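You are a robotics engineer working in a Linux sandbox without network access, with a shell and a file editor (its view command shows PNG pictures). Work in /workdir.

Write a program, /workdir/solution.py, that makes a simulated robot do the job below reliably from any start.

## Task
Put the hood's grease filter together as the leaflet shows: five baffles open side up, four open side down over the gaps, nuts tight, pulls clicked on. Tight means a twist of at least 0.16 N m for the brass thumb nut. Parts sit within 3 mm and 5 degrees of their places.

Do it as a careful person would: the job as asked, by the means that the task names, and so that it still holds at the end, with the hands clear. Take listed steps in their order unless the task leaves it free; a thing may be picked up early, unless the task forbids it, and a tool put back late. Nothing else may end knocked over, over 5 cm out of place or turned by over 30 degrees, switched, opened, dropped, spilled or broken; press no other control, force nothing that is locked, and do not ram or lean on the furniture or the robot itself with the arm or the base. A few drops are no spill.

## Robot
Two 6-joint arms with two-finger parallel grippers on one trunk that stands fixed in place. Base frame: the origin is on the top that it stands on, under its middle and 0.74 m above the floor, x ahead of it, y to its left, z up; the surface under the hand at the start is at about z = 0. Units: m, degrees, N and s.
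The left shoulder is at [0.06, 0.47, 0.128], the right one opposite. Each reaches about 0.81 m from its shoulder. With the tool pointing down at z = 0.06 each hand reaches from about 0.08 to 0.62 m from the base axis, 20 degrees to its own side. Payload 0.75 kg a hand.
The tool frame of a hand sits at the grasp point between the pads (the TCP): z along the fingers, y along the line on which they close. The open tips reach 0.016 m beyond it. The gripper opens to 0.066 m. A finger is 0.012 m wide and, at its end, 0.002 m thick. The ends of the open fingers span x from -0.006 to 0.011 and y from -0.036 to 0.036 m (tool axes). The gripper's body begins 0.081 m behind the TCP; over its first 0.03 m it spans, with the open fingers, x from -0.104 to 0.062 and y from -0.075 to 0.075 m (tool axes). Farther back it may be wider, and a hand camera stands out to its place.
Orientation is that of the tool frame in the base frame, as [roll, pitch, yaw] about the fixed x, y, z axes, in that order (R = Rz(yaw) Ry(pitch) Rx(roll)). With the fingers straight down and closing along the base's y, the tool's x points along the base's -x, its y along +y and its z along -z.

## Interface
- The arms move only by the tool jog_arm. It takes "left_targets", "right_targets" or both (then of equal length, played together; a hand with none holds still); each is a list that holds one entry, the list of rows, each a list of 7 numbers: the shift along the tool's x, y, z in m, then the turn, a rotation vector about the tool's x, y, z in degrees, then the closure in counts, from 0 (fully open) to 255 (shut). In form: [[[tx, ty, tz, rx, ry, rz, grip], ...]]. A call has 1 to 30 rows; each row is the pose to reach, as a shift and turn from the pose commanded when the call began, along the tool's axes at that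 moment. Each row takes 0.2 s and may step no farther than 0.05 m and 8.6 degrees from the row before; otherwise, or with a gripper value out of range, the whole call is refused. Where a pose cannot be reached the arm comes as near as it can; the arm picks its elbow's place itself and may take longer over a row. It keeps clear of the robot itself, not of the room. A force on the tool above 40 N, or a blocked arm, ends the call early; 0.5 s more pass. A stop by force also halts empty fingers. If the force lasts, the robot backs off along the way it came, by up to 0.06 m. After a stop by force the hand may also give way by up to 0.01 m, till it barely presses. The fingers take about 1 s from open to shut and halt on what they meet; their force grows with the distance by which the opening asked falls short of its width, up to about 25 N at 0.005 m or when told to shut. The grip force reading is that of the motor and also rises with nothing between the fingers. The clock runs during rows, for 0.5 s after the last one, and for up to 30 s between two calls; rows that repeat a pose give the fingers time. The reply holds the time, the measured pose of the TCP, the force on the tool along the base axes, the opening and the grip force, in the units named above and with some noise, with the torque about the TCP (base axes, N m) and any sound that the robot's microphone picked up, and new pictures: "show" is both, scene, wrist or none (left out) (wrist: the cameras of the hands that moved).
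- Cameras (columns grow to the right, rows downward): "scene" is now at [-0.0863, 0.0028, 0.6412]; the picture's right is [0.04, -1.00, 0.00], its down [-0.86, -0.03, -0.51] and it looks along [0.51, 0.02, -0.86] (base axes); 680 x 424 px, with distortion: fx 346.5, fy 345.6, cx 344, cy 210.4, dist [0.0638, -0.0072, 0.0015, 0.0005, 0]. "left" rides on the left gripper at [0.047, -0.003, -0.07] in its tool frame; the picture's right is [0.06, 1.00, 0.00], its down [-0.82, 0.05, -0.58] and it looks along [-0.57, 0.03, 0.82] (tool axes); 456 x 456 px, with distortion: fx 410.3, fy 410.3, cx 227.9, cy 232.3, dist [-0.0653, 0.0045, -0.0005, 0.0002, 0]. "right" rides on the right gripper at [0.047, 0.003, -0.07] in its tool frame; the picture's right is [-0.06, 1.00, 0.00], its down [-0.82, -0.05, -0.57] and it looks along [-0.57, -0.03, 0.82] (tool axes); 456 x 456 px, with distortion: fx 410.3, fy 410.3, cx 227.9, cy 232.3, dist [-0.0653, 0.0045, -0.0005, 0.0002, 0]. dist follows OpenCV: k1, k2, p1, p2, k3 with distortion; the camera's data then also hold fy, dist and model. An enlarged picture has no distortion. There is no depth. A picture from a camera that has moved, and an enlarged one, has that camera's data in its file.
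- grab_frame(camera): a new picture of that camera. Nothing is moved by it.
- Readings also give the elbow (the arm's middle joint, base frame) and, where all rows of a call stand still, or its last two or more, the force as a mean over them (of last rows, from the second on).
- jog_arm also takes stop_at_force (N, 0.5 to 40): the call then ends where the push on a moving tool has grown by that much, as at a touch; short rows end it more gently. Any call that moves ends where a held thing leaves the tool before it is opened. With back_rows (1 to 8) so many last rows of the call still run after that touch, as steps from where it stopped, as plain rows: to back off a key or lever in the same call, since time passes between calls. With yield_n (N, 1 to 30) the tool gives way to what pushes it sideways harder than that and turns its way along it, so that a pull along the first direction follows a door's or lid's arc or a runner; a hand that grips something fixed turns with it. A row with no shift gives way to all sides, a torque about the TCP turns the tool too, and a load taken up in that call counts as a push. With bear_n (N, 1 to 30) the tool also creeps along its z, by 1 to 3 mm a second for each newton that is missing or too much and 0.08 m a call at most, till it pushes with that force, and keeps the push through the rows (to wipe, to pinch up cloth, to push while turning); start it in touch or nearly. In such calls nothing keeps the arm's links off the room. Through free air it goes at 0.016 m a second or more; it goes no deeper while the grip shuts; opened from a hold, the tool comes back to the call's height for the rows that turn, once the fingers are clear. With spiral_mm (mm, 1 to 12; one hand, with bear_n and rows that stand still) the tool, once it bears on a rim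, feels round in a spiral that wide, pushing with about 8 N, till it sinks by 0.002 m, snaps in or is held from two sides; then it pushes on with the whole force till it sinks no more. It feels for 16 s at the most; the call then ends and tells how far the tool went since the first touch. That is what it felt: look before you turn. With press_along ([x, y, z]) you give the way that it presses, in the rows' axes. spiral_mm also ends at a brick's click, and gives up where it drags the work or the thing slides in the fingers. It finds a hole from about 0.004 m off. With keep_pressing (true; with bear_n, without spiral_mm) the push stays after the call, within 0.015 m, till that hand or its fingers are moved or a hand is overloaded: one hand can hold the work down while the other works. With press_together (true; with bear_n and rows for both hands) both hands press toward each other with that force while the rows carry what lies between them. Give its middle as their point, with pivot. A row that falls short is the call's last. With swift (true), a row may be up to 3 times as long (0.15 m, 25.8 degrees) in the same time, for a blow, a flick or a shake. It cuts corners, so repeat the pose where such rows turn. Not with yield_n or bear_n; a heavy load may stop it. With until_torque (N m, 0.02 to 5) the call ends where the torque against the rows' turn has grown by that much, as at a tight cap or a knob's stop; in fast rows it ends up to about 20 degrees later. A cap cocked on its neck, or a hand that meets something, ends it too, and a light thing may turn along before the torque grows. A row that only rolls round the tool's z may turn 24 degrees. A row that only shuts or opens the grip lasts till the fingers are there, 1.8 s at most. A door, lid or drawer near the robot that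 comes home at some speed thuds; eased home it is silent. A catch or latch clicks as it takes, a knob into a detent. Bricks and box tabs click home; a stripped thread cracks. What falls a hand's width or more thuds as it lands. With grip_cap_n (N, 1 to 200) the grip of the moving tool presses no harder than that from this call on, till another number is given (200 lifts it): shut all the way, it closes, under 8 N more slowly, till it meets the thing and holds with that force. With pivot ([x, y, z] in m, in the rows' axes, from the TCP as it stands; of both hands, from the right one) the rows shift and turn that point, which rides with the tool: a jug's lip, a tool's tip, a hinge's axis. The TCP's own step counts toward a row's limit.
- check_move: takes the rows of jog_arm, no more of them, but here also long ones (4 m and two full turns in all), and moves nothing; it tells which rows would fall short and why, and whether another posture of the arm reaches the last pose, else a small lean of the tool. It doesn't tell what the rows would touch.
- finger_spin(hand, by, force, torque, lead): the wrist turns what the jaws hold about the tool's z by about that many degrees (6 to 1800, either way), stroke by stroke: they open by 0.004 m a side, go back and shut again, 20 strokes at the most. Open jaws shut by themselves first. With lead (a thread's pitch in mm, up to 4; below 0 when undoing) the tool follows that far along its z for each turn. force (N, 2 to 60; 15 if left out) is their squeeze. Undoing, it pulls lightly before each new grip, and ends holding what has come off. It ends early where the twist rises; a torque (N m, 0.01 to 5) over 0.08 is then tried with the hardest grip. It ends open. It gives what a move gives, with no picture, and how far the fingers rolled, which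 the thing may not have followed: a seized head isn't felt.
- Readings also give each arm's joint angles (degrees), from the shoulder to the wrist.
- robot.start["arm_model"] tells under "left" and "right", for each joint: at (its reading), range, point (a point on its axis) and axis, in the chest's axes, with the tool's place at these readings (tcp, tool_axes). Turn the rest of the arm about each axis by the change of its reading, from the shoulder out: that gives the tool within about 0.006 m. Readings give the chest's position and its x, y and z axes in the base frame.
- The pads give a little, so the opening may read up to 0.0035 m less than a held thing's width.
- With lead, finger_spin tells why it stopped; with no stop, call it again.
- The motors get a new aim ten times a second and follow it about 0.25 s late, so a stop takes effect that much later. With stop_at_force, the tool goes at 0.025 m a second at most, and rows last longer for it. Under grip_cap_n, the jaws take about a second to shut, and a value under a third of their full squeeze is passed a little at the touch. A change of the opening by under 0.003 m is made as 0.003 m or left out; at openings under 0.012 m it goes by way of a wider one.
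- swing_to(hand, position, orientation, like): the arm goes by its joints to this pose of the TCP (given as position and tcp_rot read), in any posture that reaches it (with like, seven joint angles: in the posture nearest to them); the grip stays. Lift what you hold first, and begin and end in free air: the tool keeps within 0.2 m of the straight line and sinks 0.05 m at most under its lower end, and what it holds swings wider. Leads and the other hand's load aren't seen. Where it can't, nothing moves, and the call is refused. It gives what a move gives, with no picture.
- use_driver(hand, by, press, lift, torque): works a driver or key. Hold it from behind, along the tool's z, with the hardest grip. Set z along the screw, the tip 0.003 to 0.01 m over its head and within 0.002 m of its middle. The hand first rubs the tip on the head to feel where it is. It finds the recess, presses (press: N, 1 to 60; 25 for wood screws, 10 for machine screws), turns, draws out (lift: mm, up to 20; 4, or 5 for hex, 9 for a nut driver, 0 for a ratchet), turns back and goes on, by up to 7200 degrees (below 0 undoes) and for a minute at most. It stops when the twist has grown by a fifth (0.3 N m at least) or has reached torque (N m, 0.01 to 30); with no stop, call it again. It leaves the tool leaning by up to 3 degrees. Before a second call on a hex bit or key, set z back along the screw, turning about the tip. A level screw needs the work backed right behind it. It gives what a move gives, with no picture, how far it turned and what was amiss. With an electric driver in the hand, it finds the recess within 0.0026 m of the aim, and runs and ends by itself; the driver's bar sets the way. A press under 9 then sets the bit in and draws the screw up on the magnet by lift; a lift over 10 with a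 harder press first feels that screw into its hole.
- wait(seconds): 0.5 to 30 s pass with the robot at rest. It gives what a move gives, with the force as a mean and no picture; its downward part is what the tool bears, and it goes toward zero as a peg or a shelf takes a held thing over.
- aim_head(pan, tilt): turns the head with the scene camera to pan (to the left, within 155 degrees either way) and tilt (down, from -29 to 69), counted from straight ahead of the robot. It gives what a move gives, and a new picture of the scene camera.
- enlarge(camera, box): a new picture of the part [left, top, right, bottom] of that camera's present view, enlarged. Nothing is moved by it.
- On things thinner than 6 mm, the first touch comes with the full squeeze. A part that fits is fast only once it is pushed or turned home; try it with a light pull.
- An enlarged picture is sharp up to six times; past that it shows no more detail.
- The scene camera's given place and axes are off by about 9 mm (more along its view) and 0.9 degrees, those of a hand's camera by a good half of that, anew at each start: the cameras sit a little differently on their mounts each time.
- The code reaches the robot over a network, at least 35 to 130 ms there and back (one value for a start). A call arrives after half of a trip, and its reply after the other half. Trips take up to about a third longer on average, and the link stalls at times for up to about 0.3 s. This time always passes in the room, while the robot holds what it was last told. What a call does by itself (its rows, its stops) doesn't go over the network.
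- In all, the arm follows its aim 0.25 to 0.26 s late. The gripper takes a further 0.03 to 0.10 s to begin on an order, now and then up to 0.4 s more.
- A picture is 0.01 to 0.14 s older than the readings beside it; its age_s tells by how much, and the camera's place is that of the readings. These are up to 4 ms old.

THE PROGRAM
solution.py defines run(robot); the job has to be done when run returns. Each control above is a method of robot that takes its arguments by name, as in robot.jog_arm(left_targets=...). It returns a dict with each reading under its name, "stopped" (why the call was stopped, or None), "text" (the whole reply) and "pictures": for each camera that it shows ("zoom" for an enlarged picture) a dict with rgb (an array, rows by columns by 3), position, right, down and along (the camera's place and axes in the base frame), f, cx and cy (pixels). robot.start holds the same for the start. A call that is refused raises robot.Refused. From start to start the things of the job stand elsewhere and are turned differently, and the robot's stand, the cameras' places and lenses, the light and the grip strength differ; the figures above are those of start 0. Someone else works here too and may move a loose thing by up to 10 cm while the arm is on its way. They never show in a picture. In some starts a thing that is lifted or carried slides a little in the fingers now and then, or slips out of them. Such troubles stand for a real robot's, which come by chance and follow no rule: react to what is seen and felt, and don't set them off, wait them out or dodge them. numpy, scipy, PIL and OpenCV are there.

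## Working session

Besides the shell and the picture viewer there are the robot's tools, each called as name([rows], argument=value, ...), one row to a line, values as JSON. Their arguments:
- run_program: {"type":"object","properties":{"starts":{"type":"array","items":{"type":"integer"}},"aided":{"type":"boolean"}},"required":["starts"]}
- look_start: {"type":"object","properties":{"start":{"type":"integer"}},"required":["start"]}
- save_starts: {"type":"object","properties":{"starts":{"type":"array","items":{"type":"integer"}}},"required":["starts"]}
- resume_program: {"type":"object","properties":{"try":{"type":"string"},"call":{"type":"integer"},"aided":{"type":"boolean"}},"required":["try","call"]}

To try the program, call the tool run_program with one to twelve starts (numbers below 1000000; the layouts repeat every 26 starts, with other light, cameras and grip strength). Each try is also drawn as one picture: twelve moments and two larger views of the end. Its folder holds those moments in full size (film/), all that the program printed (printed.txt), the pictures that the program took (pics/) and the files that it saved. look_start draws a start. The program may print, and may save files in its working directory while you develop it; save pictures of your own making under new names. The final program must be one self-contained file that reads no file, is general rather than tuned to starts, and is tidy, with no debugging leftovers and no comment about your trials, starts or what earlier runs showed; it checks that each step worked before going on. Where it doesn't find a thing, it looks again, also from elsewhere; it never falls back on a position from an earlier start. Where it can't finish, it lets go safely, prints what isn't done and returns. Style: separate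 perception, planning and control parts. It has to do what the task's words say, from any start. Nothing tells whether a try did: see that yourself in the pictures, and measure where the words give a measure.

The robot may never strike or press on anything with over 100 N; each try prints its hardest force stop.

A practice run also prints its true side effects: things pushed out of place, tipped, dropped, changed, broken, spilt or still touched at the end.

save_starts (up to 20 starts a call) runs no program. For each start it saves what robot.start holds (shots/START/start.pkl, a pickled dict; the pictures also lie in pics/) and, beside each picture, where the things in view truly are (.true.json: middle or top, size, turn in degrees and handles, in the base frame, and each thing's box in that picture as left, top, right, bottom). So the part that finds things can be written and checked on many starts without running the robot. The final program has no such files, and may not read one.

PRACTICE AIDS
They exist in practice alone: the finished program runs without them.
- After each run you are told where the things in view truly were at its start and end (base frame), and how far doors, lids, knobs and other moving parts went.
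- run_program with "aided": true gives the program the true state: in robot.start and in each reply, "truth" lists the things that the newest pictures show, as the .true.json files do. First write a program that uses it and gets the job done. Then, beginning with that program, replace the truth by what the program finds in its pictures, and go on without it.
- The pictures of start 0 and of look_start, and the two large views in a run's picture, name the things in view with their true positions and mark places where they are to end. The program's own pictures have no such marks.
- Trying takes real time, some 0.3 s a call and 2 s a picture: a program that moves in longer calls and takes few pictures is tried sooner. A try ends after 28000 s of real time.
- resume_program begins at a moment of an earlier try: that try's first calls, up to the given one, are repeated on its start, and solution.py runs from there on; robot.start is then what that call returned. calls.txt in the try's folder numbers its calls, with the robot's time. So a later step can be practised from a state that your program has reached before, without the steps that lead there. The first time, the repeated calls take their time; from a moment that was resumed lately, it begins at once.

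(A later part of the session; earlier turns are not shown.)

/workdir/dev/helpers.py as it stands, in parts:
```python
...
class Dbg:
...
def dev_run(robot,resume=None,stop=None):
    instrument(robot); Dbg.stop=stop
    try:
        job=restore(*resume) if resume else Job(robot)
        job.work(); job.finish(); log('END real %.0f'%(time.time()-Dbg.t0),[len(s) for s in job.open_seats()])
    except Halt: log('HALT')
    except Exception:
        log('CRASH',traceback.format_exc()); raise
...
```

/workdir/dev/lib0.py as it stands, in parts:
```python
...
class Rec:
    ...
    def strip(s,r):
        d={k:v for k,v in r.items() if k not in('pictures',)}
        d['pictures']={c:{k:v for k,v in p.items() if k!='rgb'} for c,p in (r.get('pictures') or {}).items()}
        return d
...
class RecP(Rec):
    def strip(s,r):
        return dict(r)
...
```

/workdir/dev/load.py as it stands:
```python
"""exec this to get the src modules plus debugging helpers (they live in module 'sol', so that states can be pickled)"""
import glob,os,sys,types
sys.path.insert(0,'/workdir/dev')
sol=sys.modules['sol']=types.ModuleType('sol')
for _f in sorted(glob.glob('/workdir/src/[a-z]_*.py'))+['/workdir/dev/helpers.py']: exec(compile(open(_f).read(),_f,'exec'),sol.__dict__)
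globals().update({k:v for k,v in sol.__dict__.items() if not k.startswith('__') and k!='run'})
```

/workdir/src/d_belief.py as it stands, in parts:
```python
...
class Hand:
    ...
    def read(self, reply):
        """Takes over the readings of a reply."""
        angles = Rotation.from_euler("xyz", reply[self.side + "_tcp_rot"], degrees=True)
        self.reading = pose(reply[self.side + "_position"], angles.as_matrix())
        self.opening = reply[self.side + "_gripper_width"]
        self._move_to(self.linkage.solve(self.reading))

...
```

```bash
cd /workdir; cat src/j_job.py; cat src/i_skills.py
```

```text
# ======================================================================================
# The job
# ======================================================================================

class Job:
    """Works through the leaflet's steps, one move at a time, and plans anew after each."""

    MOST_SETBACKS, MOST_MOVES = 10, 24
    PARTS = (BARS, MATS, BAFFLES, NUTS, PULLS)

    def __init__(self, robot):
        self.bench = Bench(robot.start)
        link = Link(robot, self.bench.hands)
        self.eyes = Eyes(link, self.bench)
        self.finder, self.planner = Finder(self.eyes), Planner(self.bench)
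        self.skills = Skills(link, self.bench, self.eyes, self.finder, self.planner)
        self.fastening = Fastening(self.skills)
        self.steps = leaflet_steps()
        self.prepared, self.drawn = 0, False
        self.thing = self.seat = self.troubled = None
        self.searched_for = set()

    def open_seats(self):
        """The seats that are not done, step by step."""
        steps = [[seat for seat in step if not seat.done] for step in self.steps]
        return [step for step in steps if step]

    def work(self):
        """Goes on until all is done, or until one seat has taken too many tries."""
        preparations = [self.find_frame, *(functools.partial(self.calibrate, side) for side in SIDES), self.survey,
                        self.draw_frame]
        setbacks = moves = 0
        while self.open_seats() and setbacks <= self.MOST_SETBACKS and moves <= self.MOST_MOVES:
            left = sum(map(len, self.open_seats())) - self.prepared
            try:
                if self.prepared < len(preparations):
                    preparations[self.prepared]()
                    self.prepared += 1
                else:
                    self.advance()
            except Setback as setback:
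                print(f"Trying again: {setback}.")
                setbacks += 1
                self.recover()
            moves += 1
            if sum(map(len, self.open_seats())) - self.prepared < left:
                setbacks = moves = 0

    def finish(self):
        """Puts down what is still held, takes the hands away and tells what isn't done."""
        for side in SIDES:
            for _ in range(3):
                try:
                    if self.bench.held(side):
                        self.skills.set_down(side, self.bench.held(side), self.planner.spot(side, self.bench.held(side)))
                    self.skills.park(side)
                    break
                except Setback:
                    self.recover()
        undone = [seat.name for step in self.open_seats() for seat in step]
        print("Not done: " + ", ".join(undone) + "." if undone else "The grease filter is put together.")

    # --- getting ready

    def find_frame(self):
        for side in SIDES:
            self.skills.park(side)
        for areas in ([box((0.15, 0.55), (-0.33, 0.33), (0,))], Finder.TILES):
            self.finder.search([FRAMES], areas, 0.65)
        if not self.bench.frame.found:
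            raise Setback("the frame doesn't show")
        if not self.bench.leaflet.found:
            self.finder.find_leaflet()

    def calibrate(self, side):
        """Looks at the frame from several postures, which shows how the arm and its camera truly stand."""
        arm = self.skills.arms[side]
        outward, seen = arm.hand.linkage.outward, 0
        for opening, (x, y), distance, yaw, lean in ((66, (0, 0.05), 0.34, 0, 10), (50, (0.02, 0.02), 0.26, -40, 5),
                                                     (None, (0.06, 0.08), 0.22, 35, -5), (None, (-0.06, 0.06), 0.22, -80, 15),
                                                     (None, (0.03, 0.1), 0.2, 0, -10)):
            point = carry(self.bench.frame.pose(), [(x, y * outward, 0.02)])[0]
            arm.ask_opening(opening * MM if opening else FULL_OPENING)
            self.skills.go_to(side, self.planner.viewpoint(side, point, distance, [yaw * outward * DEG], lean * DEG))
            view = self.eyes.from_hand(side)
            if opening:
                self.eyes.see_fingers(view, side)
            seen += self.eyes.see(view, self.bench.frame, 0.6)
        if seen < 3:
            raise Setback(f"the {side} hand's camera doesn't show the frame")

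    def survey(self):
        for side in SIDES:
            self.skills.park(side)
        self.finder.search(self.PARTS, Finder.TILES, 0.7)
        self.bench.fixtures += [(BAR_RESTS, bar.pose()) for bar in self.bench.loose(BARS)]

    def draw_frame(self):
        plan = self.planner.frame_pull()
        if plan and not self.drawn:
            self.drawn = True
            self.skills.draw_frame(*plan)

    # --- the work

    def advance(self):
        """Makes the next move: fastens a part that lies on its seat, goes on with a held one, or picks one up."""
        seats, *later = self.open_seats()
        laid = next((seat for seat in seats if seat.thing), None)
        side = next((side for side in SIDES if self.bench.held(side)), None)
        if not self.bench.frame.found:
            self.find_frame()
        elif laid:
            self.thing = laid.thing
            (self.fastening.screw if laid.kind is NUTS else self.fastening.press)(laid)
        elif side:
            self.carry_on(side, self.bench.held(side), self.seat)
        elif self.troubled or self.finder.lost:
            self.take_stock(seats)
        else:
            self.look_for(seats[0].kind)
            self.seat, self.thing, side, tool, place = self.planner.next_pick(seats, sum(later, []))
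            self.skills.pick(side, self.thing, tool, place)

    def carry_on(self, side, thing, seat):
        move, plan = self.planner.next_move(side, thing, seat)
        if move == "pass":
            self.skills.pass_on(side, thing, *plan)
        elif move == "set down":
            self.skills.set_down(side, thing, plan)
        else:
            self.skills.lay_in(side, thing, seat, plan)

    def take_stock(self, seats):
        """After a setback, checks the parts near it and searches for those that have gone from their places."""
        for side in SIDES:
            self.skills.park(side)
        self.skills.check_frame()
        troubled, self.troubled = self.troubled, None
        if troubled and not troubled.parent:
            if self.seat in seats and self.finder.in_seat(troubled, self.seat):
                self.seat.take(troubled)
            for thing in self.finder.around(troubled, 0.11):
                self.finder.still_there(self.skills.overview(thing), thing)
        lost, self.finder.lost = [thing for thing in self.finder.lost if not thing.found], []
        kinds = [kind for kind in self.PARTS if any(thing.kind is kind for thing in lost)]
        areas = [thing.pose()[:3, 3] * [1, 1, 0] + box((-0.22, 0.22), (-0.24, 0.24), (0,)) for thing in lost]
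        self.finder.search(kinds, areas, 0.68)

    def look_for(self, kind):
        """Searches for the missing parts of a kind: all over with the head's camera, then with the hands' cameras."""
        missing = self.bench.missing(kind)
        if not missing or (self.bench.loose(kind) and self.searched_for.issuperset(missing)):
            return
        for side in SIDES:
            self.skills.park(side)
        self.finder.search([kind], Finder.TILES, 0.68)
        for x, y in ((0.13, 0.63), (0.4, 0.6), (0.6, 0.35), (0.35, 0.33), (0.1, 0.2), (0.32, 0.05)):
            for side in SIDES[::-1]:
                if self.bench.missing(kind):
                    point = np.array([x, y * self.bench.hands[side].linkage.outward, 0])
                    self.skills.go_to(side, self.planner.viewpoint(side, point, 0.34, np.arange(8) * 45 * DEG, 15 * DEG))
                    self.finder.search_view([kind], self.eyes.from_hand(side), 0.62)
        if self.bench.missing(kind):
            for side in SIDES:
                self.skills.park(side)
            self.finder.search([kind], Finder.TILES, 0.55)
        self.searched_for = set(self.bench.missing(kind))
        if not self.bench.loose(kind):
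            raise Setback(f"no {kind.name} is to be seen")

    def recover(self):
        """Brings both hands into free air after a setback, and notes a part that has left the fingers."""
        if self.thing:
            self.thing.setbacks += 1
            self.troubled = self.thing
        for side in sorted(SIDES, key=lambda side: self.bench.held(side) is not None):
            try:
                self.skills.get_clear(side)
            except Setback as setback:
                print(f"While getting clear, {setback}.")


def run(robot):
    job = Job(robot)
    job.work()
    job.finish()
# ======================================================================================
# Control: the steps of the work
# ======================================================================================

class Skills:
    """The handling steps. Each looks before it acts, checks its result and raises a Setback if that is wrong."""

    SLIDE_IN_HAND = spread((5, 0.3, 4), (0.5, 5, 0.5))
    FRAME_NUDGE = spread((5, 5, 0), (0, 0, 1.2))
    PARK = np.radians([58, -5, 100, 0, 85, 0])

    def __init__(self, link, bench, eyes, finder, planner):
        self.link, self.bench, self.eyes, self.finder, self.planner = link, bench, eyes, finder, planner
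        self.arms = {side: Arm(link, hand) for side, hand in bench.hands.items()}
        self.frame = bench.frame

    # --- getting about

    def travel(self, side, joints):
        arm = self.arms[side]
        if not arm.tracked:
            arm.regain_track()
        arm.follow(self.planner.path(side, arm.goal, joints))

    def parked(self, side):
        return np.abs(self.arms[side].goal - self.PARK * [self.arms[side].hand.linkage.outward, 1, 1, 1, 1, 1]).max() < 3 * DEG

    def park(self, side):
        if not self.parked(side):
            self.travel(side, self.PARK * [self.arms[side].hand.linkage.outward, 1, 1, 1, 1, 1])

    def go_to(self, side, tool):
        """Brings a hand to a pose in free air, with the other arm out of the way."""
        hand = self.arms[side].hand
        self.park(OTHER[side])
        self.travel(side, hand.joints_for(hand.leaned(tool)).clip(hand.linkage.lowest, hand.linkage.highest))

    def rise(self, side, back=0.0):
        """Draws the tool back along its own axis by `back`, and then up until it is above everything."""
        arm = self.arms[side]
        drawn = arm.intended() @ shift(z=-back)
        arm.slide(drawn, shift(z=max(0.0, 0.105 - drawn[2, 3])) @ drawn)
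        if gap(arm.hand.pose(), arm.intended())[2] > 25 * MM:
            arm.slide(arm.hand.pose())
            raise Setback(f"the {side} hand is held down")

    def get_clear(self, side):
        """Gets a hand into free air from wherever a setback has left it."""
        arm, thing = self.arms[side], self.bench.held(side)
        if thing and not self.grips(side, thing.kind):
            self.finder.lose(thing)
            thing, arm.load = None, 0.0
        if not thing and arm.closure == 255:
            arm.open_to(max(arm.hand.opening + NARROW_PLAY, 0.04))
        if not self.parked(side):
            self.rise(side, 0.0 if thing else 0.05)

    # --- looking

    def see_frame(self, view):
        """Follows the frame, which the work may push about a little."""
        self.frame.loosen(spread((0.2, 0.2, 0), (0, 0, 0.05)))
        return self.eyes.see(view, self.frame, 0.45, self.FRAME_NUDGE)

    def check_frame(self, *views):
        """Follows the frame in pictures that have to show it; if none does, the head has another look."""
        if not any([self.see_frame(view) for view in views]) and not self.see_frame(self.overview(self.frame)):
            self.frame.found = False
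            raise Setback("the frame isn't where it was")

    def overview(self, *things):
        """A picture of the head's camera that holds these things."""
        return self.eyes.from_head(np.vstack([carry(thing.pose(), thing.shape.corners) for thing in things]), 0.015)

    def grips(self, side, kind):
        """Whether the shut fingers stand as far apart as they do on a part of this kind."""
        return -4 * MM < self.arms[side].hand.opening - kind.width < 3 * MM

    def watch(self, side, thing, *others):
        """Looks at a held part, which may have slid in the fingers, and at the frame.

        The head looks too if things are named for it, or if the hand's camera leaves a doubt about a long part.
        """
        if not self.grips(side, thing.kind):
            raise Setback(f"the {thing.kind.name} has left the {side} hand")
        view, before = self.eyes.from_hand(side), thing.local()
        self.see_frame(view)
        seen = self.eyes.see(view, thing, 0.5, self.SLIDE_IN_HAND)
        sure = seen and thing.pinned and norm(gap(before, thing.local())[:3]) < 2.5 * MM
        if others or (thing.kind.is_long and not sure):
            view = self.overview(thing, *others)
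            (self.check_frame if self.frame in others else self.see_frame)(view)
            if not self.eyes.see(view, thing, 0.5, self.SLIDE_IN_HAND) and not seen:
                self.eyes.see(view, thing, 0.55, 2.5 * self.SLIDE_IN_HAND)

    # --- picking up

    def _close_on(self, side, thing, grip):
        """Goes in to a grip from close before it, shuts the fingers and takes the part as held."""
        arm, hand = self.arms[side], self.arms[side].hand
        arm.learn_sag()
        arm.slide(thing.pose() @ grip, pace=0.25)
        if offset(inv(hand.pose()) @ thing.pose() @ grip)[2] > 3 * MM:
            arm.learn_sag()
            arm.slide(thing.pose() @ grip, pace=0.25)
        x, _, z, _, pitch, _ = offset(inv(hand.pose()) @ thing.pose() @ grip)
        if z > 4 * MM:
            raise Setback(f"the {side} fingers have met something above the {thing.kind.name}")
        arm.open_to(0.0)
        if not self.grips(side, thing.kind):
            raise Setback(f"the {side} hand missed the {thing.kind.name}")
        square = turn(X, math.atan(grip[1, 2] / grip[1, 1]))
        thing.put(hand, nudge([x, 0, z, 0, pitch, 0]) @ inv(grip @ about(PINCH, square)), spread((1, 0.4, 1), (0.7, 1, 0.5)))
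        thing.pinned, arm.load = False, thing.kind.mass

    def pick(self, side, thing, tool, place):
        """Picks a part up, after a look from above and a close one; if it lies differently, the hand stays empty."""
        arm, spin, grip = self.arms[side], inv(thing.pose()) @ place, inv(place) @ tool

        def as_planned(seen):
            if not seen:
                self.finder.lose(thing)
                raise Setback(f"the {thing.kind.name} isn't where it was")
            change = gap(place, thing.pose())
            if norm(change[:3]) < (8 + 2 * thing.setbacks) * MM and norm(change[3:]) < (10 + 5 * thing.setbacks) * DEG:
                return True
            thing.setbacks += 0.5
            self.rise(side)
            return False

        arm.ask_opening(thing.kind.width + WIDE_PLAY)
        self.go_to(side, tool @ shift(z=-0.09))
        thing.set_loose(thing.pose() @ spin, spread(0, 0))
        least = max(0.5, (0.58 if thing.kind.is_round else 0.68) - 0.07 * thing.setbacks)
        if not as_planned(self.finder.confirm(self.eyes.from_hand(side), thing, least)):
            return
        arm.slide(thing.pose() @ grip @ shift(z=-0.03))
        view = self.eyes.from_hand(side)
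        if not as_planned(self.eyes.see(view, thing, 0.5, spread((4, 4, 1), (1, 1, 2)))):
            return
        if not all(self.finder.still_there(view, other) for other in self.finder.around(thing, 0.07) if other is not thing):
            raise Setback(f"a part beside the {thing.kind.name} isn't where it was")
        self._close_on(side, thing, grip)
        self.rise(side)
        self.watch(side, thing)

    def pass_on(self, side, thing, giving, spin, grip):
        """Hands a part to the other hand."""
        taker = self.arms[OTHER[side]]
        self.go_to(side, giving)
        self.watch(side, thing, thing)
        thing.put(thing.parent, thing.local() @ spin, spread(1.5, 1))
        taker.ask_opening(thing.kind.width + WIDE_PLAY + 4 * MM)
        self.travel(taker.side, taker.hand.joints_for(thing.pose() @ grip @ shift(z=-0.075)))
        taker.learn_sag()
        for back in (0.075, 0.028):
            if back < 0.075:
                taker.slide(thing.pose() @ grip @ shift(z=-back))
            if not self.eyes.see(self.eyes.from_hand(taker.side), thing, 0.5, spread(4, 2)):
                raise Setback(f"the {thing.kind.name} doesn't show to the other hand")
        self._close_on(taker.side, thing, grip)
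        giver = self.arms[side]
        giver.open_to(thing.kind.width + WIDE_PLAY + 4 * MM)
        giver.load = 0.0
        giver.slide(giver.intended() @ shift(z=-0.075))
        self.park(side)
        self.watch(taker.side, thing)

    # --- putting down

    def _let_go(self, side, thing):
        arm, place = self.arms[side], thing.pose()
        arm.open_to(thing.kind.width + NARROW_PLAY)
        arm.load = 0.0
        thing.set_loose(place, spread((2, 2, 1.5), 1))
        self.rise(side, 0.04)

    def set_down(self, side, thing, place):
        """Lays a held part on a free spot."""
        arm = self.arms[side]
        self.go_to(side, shift(z=0.075) @ place @ inv(thing.local()))
        self.watch(side, thing)
        arm.slide(shift(z=0.012) @ place @ inv(thing.local()))
        self.watch(side, thing, thing)
        arm.learn_sag()
        arm.slide(shift(z=-MM) @ place @ inv(thing.local()), pace=0.15)
        self._let_go(side, thing)
        thing.set_loose(place, spread((3, 3, 0.5), 1))

    @staticmethod
    def _wiggle(thing):
        """Level steps that work a part off an edge: small circles that drift towards its lower end."""
        ends = carry(thing.pose(), thing.kind.ends)
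        downhill = (ends[ends[:, 2].argmin()] - ends[ends[:, 2].argmax()]) * [1, 1, 0] / (2 * norm(thing.kind.ends[0]))
        return [2.5 * MM * (rot(Z * k * math.pi / 3)[:, 0] + downhill * min(k / 6, 1)) for k in range(13)] + [np.zeros(3)]

    def lay_in(self, side, thing, seat, place):
        """Lowers a held part into its seat. It stays in the hand if it has slid so far that the plan is void."""
        arm, spin = self.arms[side], inv(self.frame.pose() @ seat.above(0)) @ place

        def goal(height):
            return self.frame.pose() @ seat.above(height) @ spin

        def tool(height):
            return goal(height) @ inv(thing.local())

        def sinks_to(height, allowed):
            arm.slide(tool(height), pace=0.1)
            self.watch(side, thing)
            if thing.misfit(goal(height))[1] > allowed:
                arm.slide(*(pose(step) @ tool(height) for step in self._wiggle(thing)), pace=0.05)
                self.watch(side, thing)
            return thing.misfit(goal(height))[1] <= allowed

        hover = seat.entry + 5 * MM
        self.go_to(side, tool(max(hover + 0.03, 0.09 - goal(0)[2, 3])))
        for _ in range(3):
            self.watch(side, thing)
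            if arm.hand.leeway(np.array([tool(0), tool(hover)])).min() < -0.5 * DEG:
                self.rise(side)
                return
            for attempt in range(4):
                arm.slide(tool(hover), pace=0.3)
                self.watch(side, thing, *[self.frame] * (attempt == 0))
                arm.learn_sag()
                if thing.misfit(goal(hover))[0] < (0.8 + 0.2 * attempt) * MM:
                    break
            entered = seat.entry < 12 * MM or sinks_to(seat.entry - 8 * MM, 3.5 * MM)
            if entered and sinks_to(-1.5 * MM, min(seat.caught, 4 * MM) + 0.5 * MM):
                break
            arm.slide(shift(z=hover + 2 * MM) @ arm.intended())
        else:
            raise Setback(f"the {seat.name} doesn't go into its seat")
        self._let_go(side, thing)
        if not self.sits(side, thing, seat, seat.above(0) @ spin):
            raise Setback(f"the {seat.name} doesn't lie in its seat")
        seat.take(thing)

    def inspect(self, side, thing, local):
        """Looks with the hand's and the head's camera at a part that should have this pose in the frame.

        Returns how far it is off sideways and upward, or None if it doesn't show.
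        """
        views = [self.eyes.from_hand(side), self.overview(self.frame)]
        self.check_frame(*views)
        thing.put(self.frame, local, spread((0.6, 0.6, 0.5), 0.3))
        jump = spread((3, 3, 5), 8) if thing.kind.is_round else spread((2.5, 2.5, 8), (4, 3, 1))
        seen = [self.eyes.see(view, thing, 0.42, jump) for view in views]
        return thing.misfit(self.frame.pose() @ local) if any(seen) else None

    def sits(self, side, thing, seat, local):
        """Whether a part is seen to have this pose in the frame. If not, it counts as loose."""
        misfit = self.inspect(side, thing, local)
        if misfit and seat.admits(*misfit):
            thing.put(self.frame, local, spread(0.5, 0.3))
            return True
        thing.set_loose(thing.pose(), spread(2, 2))
        if not misfit:
            self.finder.lose(thing)
        return False

    def draw_frame(self, side, grip, way):
        """Draws the frame by its near rail."""
        arm, opening = self.arms[side], FRAMES.width + WIDE_PLAY + 4 * MM
        arm.ask_opening(opening)
        self.go_to(side, self.frame.pose() @ grip @ shift(z=-0.08))
        self.check_frame(self.eyes.from_hand(side))
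        arm.slide(self.frame.pose() @ grip)
        arm.open_to(0.0)
        start = arm.hand.pose()
        for _ in range(2):
            share_done = gap(start, arm.hand.pose())[:3] @ way / (way @ way)
            arm.slide(pose(way * np.clip(1 - share_done, 0, 1)) @ arm.intended(), pace=0.2)
        drawn = pose(gap(start, arm.hand.pose())[:3] * [1, 1, 0]) @ self.frame.pose()
        self.frame.set_loose(drawn, spread((4, 4, 0.05), (0.05, 0.05, 2.5)))
        arm.slide(arm.hand.pose())
        arm.open_to(opening)
        self.rise(side, 0.04)
        self.check_frame(self.overview(self.frame), self.eyes.from_hand(side))


class Fastening:
    """Fastens the parts that have been laid on their seats: screws the nuts down and clicks the pulls on."""

    OPENING = NUTS.width + 11 * MM
    SEATING_TWIST, LEAST_TWIST, WANTED_TWIST = 0.11, 0.19, 0.25
    TURNS_DOWN = 6.5

    def __init__(self, skills):
        self.skills, self.frame = skills, skills.frame

    def _over(self, arm, seat, height, roll):
        """The tool's pose with the fingertips this far above the middle of a part that is home in its seat."""
        return arm.hand.upright((self.frame.pose() @ seat.place)[:3, 3] + height * Z, roll)

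    def _look(self, arm):
        self.skills.check_frame(self.skills.eyes.from_hand(arm.side))

    def screw(self, seat):
        """Runs a nut down its stud, stroke by stroke, and tightens it."""
        nut = seat.thing
        side, rolls = self.skills.planner.upright_hand(nut.pose()[:3, 3] + 4 * MM * Z, self.OPENING, [nut])
        arm = self.skills.arms[side]
        arm.ask_opening(self.OPENING)
        self.skills.go_to(side, self._over(arm, seat, 0.05, rolls[0]))
        self._look(arm)
        arm.settle(self._over(arm, seat, 0.022, rolls[0]))
        twist = self._run_down(arm, seat, *rolls)
        self.skills.rise(side, 0.03)
        misfit = self.skills.inspect(side, nut, seat.place)
        if seat.turns < 1 and not self.skills.sits(side, nut, seat, seat.above(0)):
            seat.thing = None
            raise Setback("the thumb nut isn't on its stud")
        down = misfit[1] < min(2 + 0.7 * nut.setbacks, 4) * MM if misfit else seat.turns > self.TURNS_DOWN - 1
        seat.done = down and twist >= self.LEAST_TWIST
        nut.put(self.frame, seat.place if down else seat.above(-3 * MM), spread(0.5, 0.3))
        if not seat.done:
            raise Setback("the thumb nut isn't tight on its bar")

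    def _run_down(self, arm, seat, first, last):
        """Grips, rolls, lets go and rolls back until the nut is tight. Returns the twist that it held at last."""
        frictions, twist, misses, doubted = [0.04], 0.0, 0, False
        for count in range(22):
            if count % 3 == 0 or misses:
                self._look(arm)
            height = (5.5 - 3 * min(seat.turns / 5, 1) - misses) * MM
            arm.settle(self._over(arm, seat, height, first))
            arm.open_to(0.0)
            misses = 0 if self.skills.grips(arm.side, NUTS) else misses + 1
            if not misses:
                twist = self._stroke(arm, seat, last, frictions)
                if twist >= self.LEAST_TWIST and seat.turns < self.TURNS_DOWN - 2 and not doubted:
                    arm.roll(first - arm.goal[5] - DEG)
                    twist, doubted = 0.0, True
                seat.turns += (arm.goal[5] - first) / (2 * math.pi)
            arm.open_to(self.OPENING)
            if twist >= self.LEAST_TWIST or misses > 2:
                break
            arm.slide(shift(z=0.007 if arm.tracked else 0.02) @ arm.intended())
            if not arm.tracked:
                arm.regain_track()
            arm.roll(first - arm.goal[5] - 0.01 * DEG)
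        return twist

    def _stroke(self, arm, seat, last, frictions):
        """Rolls the gripped nut on, by whole eighths of a turn unless it seats. Returns the twist that it held."""
        end = arm.goal[5] + max(1, min(6, (last - arm.goal[5]) // (45 * DEG) - 1)) * 45 * DEG
        pace = 0.45 if seat.turns > self.TURNS_DOWN - 1.3 else 1.0
        for _ in range(3):
            stopped = arm.roll(end - arm.goal[5], pace, until_torque=self.SEATING_TWIST)
            if not stopped and arm.twist() - np.median(frictions) < self.SEATING_TWIST:
                frictions.append(arm.twist())
                break
            twist = self._tighten(arm, last, np.median(frictions))
            if twist >= self.SEATING_TWIST or arm.goal[5] > end - 20 * DEG:
                return twist
        return 0.0

    def _tighten(self, arm, last_roll, friction):
        """Turns on in small steps until the nut holds the wanted twist. Returns the highest twist reached."""
        highest = arm.twist() - friction
        for count in range(10):
            if highest >= self.WANTED_TWIST or arm.goal[5] > last_roll - 2 * DEG:
                break
            if count >= 4 and highest < self.SEATING_TWIST:
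                break
            arm.follow([arm.goal + [0, 0, 0, 0, 0, np.clip((self.WANTED_TWIST - highest) * 50, 3, 8) * DEG]])
            highest = max(highest, arm.twist() - friction)
        arm.follow([arm.goal - [0, 0, 0, 0, 0, 3 * DEG]])
        return highest

    def press(self, seat):
        """Pushes a pull down with the shut fingertips until it is heard to snap on."""
        pull, skills = seat.thing, self.skills
        top = PULL.corners[:, 2].max()
        side, rolls = skills.planner.upright_hand(pull.pose()[:3, 3] + (top + 4 * MM) * Z, 0.0, [pull])
        arm = skills.arms[side]
        roll = np.clip(arm.goal[5], *rolls)

        def tool(height):
            return self._over(arm, seat, top + height, roll) @ shift(-FINGER_MIDDLE)

        arm.ask_opening(0.0)
        skills.go_to(side, tool(0.04))
        for height in (0.014, 0.006):
            self._look(arm)
            arm.settle(tool(height))
        for depth in np.arange(5, 30, 3) * MM:
            arm.slide(tool(-depth), pace=0.1)
            seat.done = any(sound in skills.link.reply["text"] for sound in ("snap", "click"))
            if seat.done:
                break
        arm.slide(tool(0.02))
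        arm.ask_opening(FULL_OPENING)
        skills.rise(side)
        if seat.done:
            pull.put(self.frame, seat.place, spread(0.5, 0.3))
            return
        if not skills.sits(side, pull, seat, seat.place):
            seat.thing = None
        raise Setback("the pull didn't snap on")
```

```bash
cd /workdir; cat > dev/build.py <<'EOF'
"""Concatenates src/ into solution.py (or the path given)."""
import glob,sys,ast
text='\n\n\n'.join(open(f).read().strip('\n') for f in sorted(glob.glob('/workdir/src/[a-z]_*.py')))+'\n'
ast.parse(text)
open(sys.argv[1] if len(sys.argv)>1 else '/workdir/solution.py','w').write(text)
print(len(text.split('\n')),'lines;',sum(len(l)>120 for l in text.split('\n')),'over 120')
EOF
cat > dev/devform.py <<'EOF'
exec(open('/workdir/dev/load.py').read())
def run(robot): dev_run(robot,stop=lambda job:Dbg.n>=6)
EOF
python3 dev/build.py /tmp/built.py; python3 -m pyflakes /tmp/built.py 2>&1 | head; cp dev/devform.py solution.py; cat dev/summ.py; cat dev/ctx.sh; df -h /workdir | tail -1; du -sh runs
```

```text
2295 lines; 23 over 120
python3.13: No module named pyflakes
import json,pickle,glob
for s in range(26):
    d=pickle.load(open(f'shots/{s}/start.pkl','rb'))
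    T={}
    for c in ['scene','left','right']:
        for t in json.load(open(f'shots/{s}/pics/000_{c}.true.json'))['things']:
            T[(t['name'],tuple(t['centre']))]=t
    print('==',s,'head',d['head pan, tilt'],'L',d['left_position'],d['left_tcp_rot'],'R',d['right_position'],d['right_tcp_rot'], d['pictures']['scene']['position'])
    by={}
    for (n,c),t in T.items(): by.setdefault(n,[]).append((*c,t['yaw'],t['tilt']))
    for n,v in by.items():
        if n=='filter baffle': print('  ',n,len(v),[(a[0],a[1],int(a[3]),int(a[4])) for a in v])
        else: print('  ',n,v)
#!/bin/bash
# ctx.sh RUN from to [filter-out regex]
awk -v a=$2 -v b=$3 '{n=substr($1,2)+0} n>=a && n<=b' /workdir/runs/$1/log.txt | grep -v -E "${4:-xxxx}" | sed -E 's/ +/ /g; s/\[ /[/g; s/ \]/]/g; s/frame err \[[^]]*\] foot.top err \[[^]]*\] //' | cut -c1-${5:-150}
/dev/vda        252G  3.2G   79G   4% /
1.7G	runs
```

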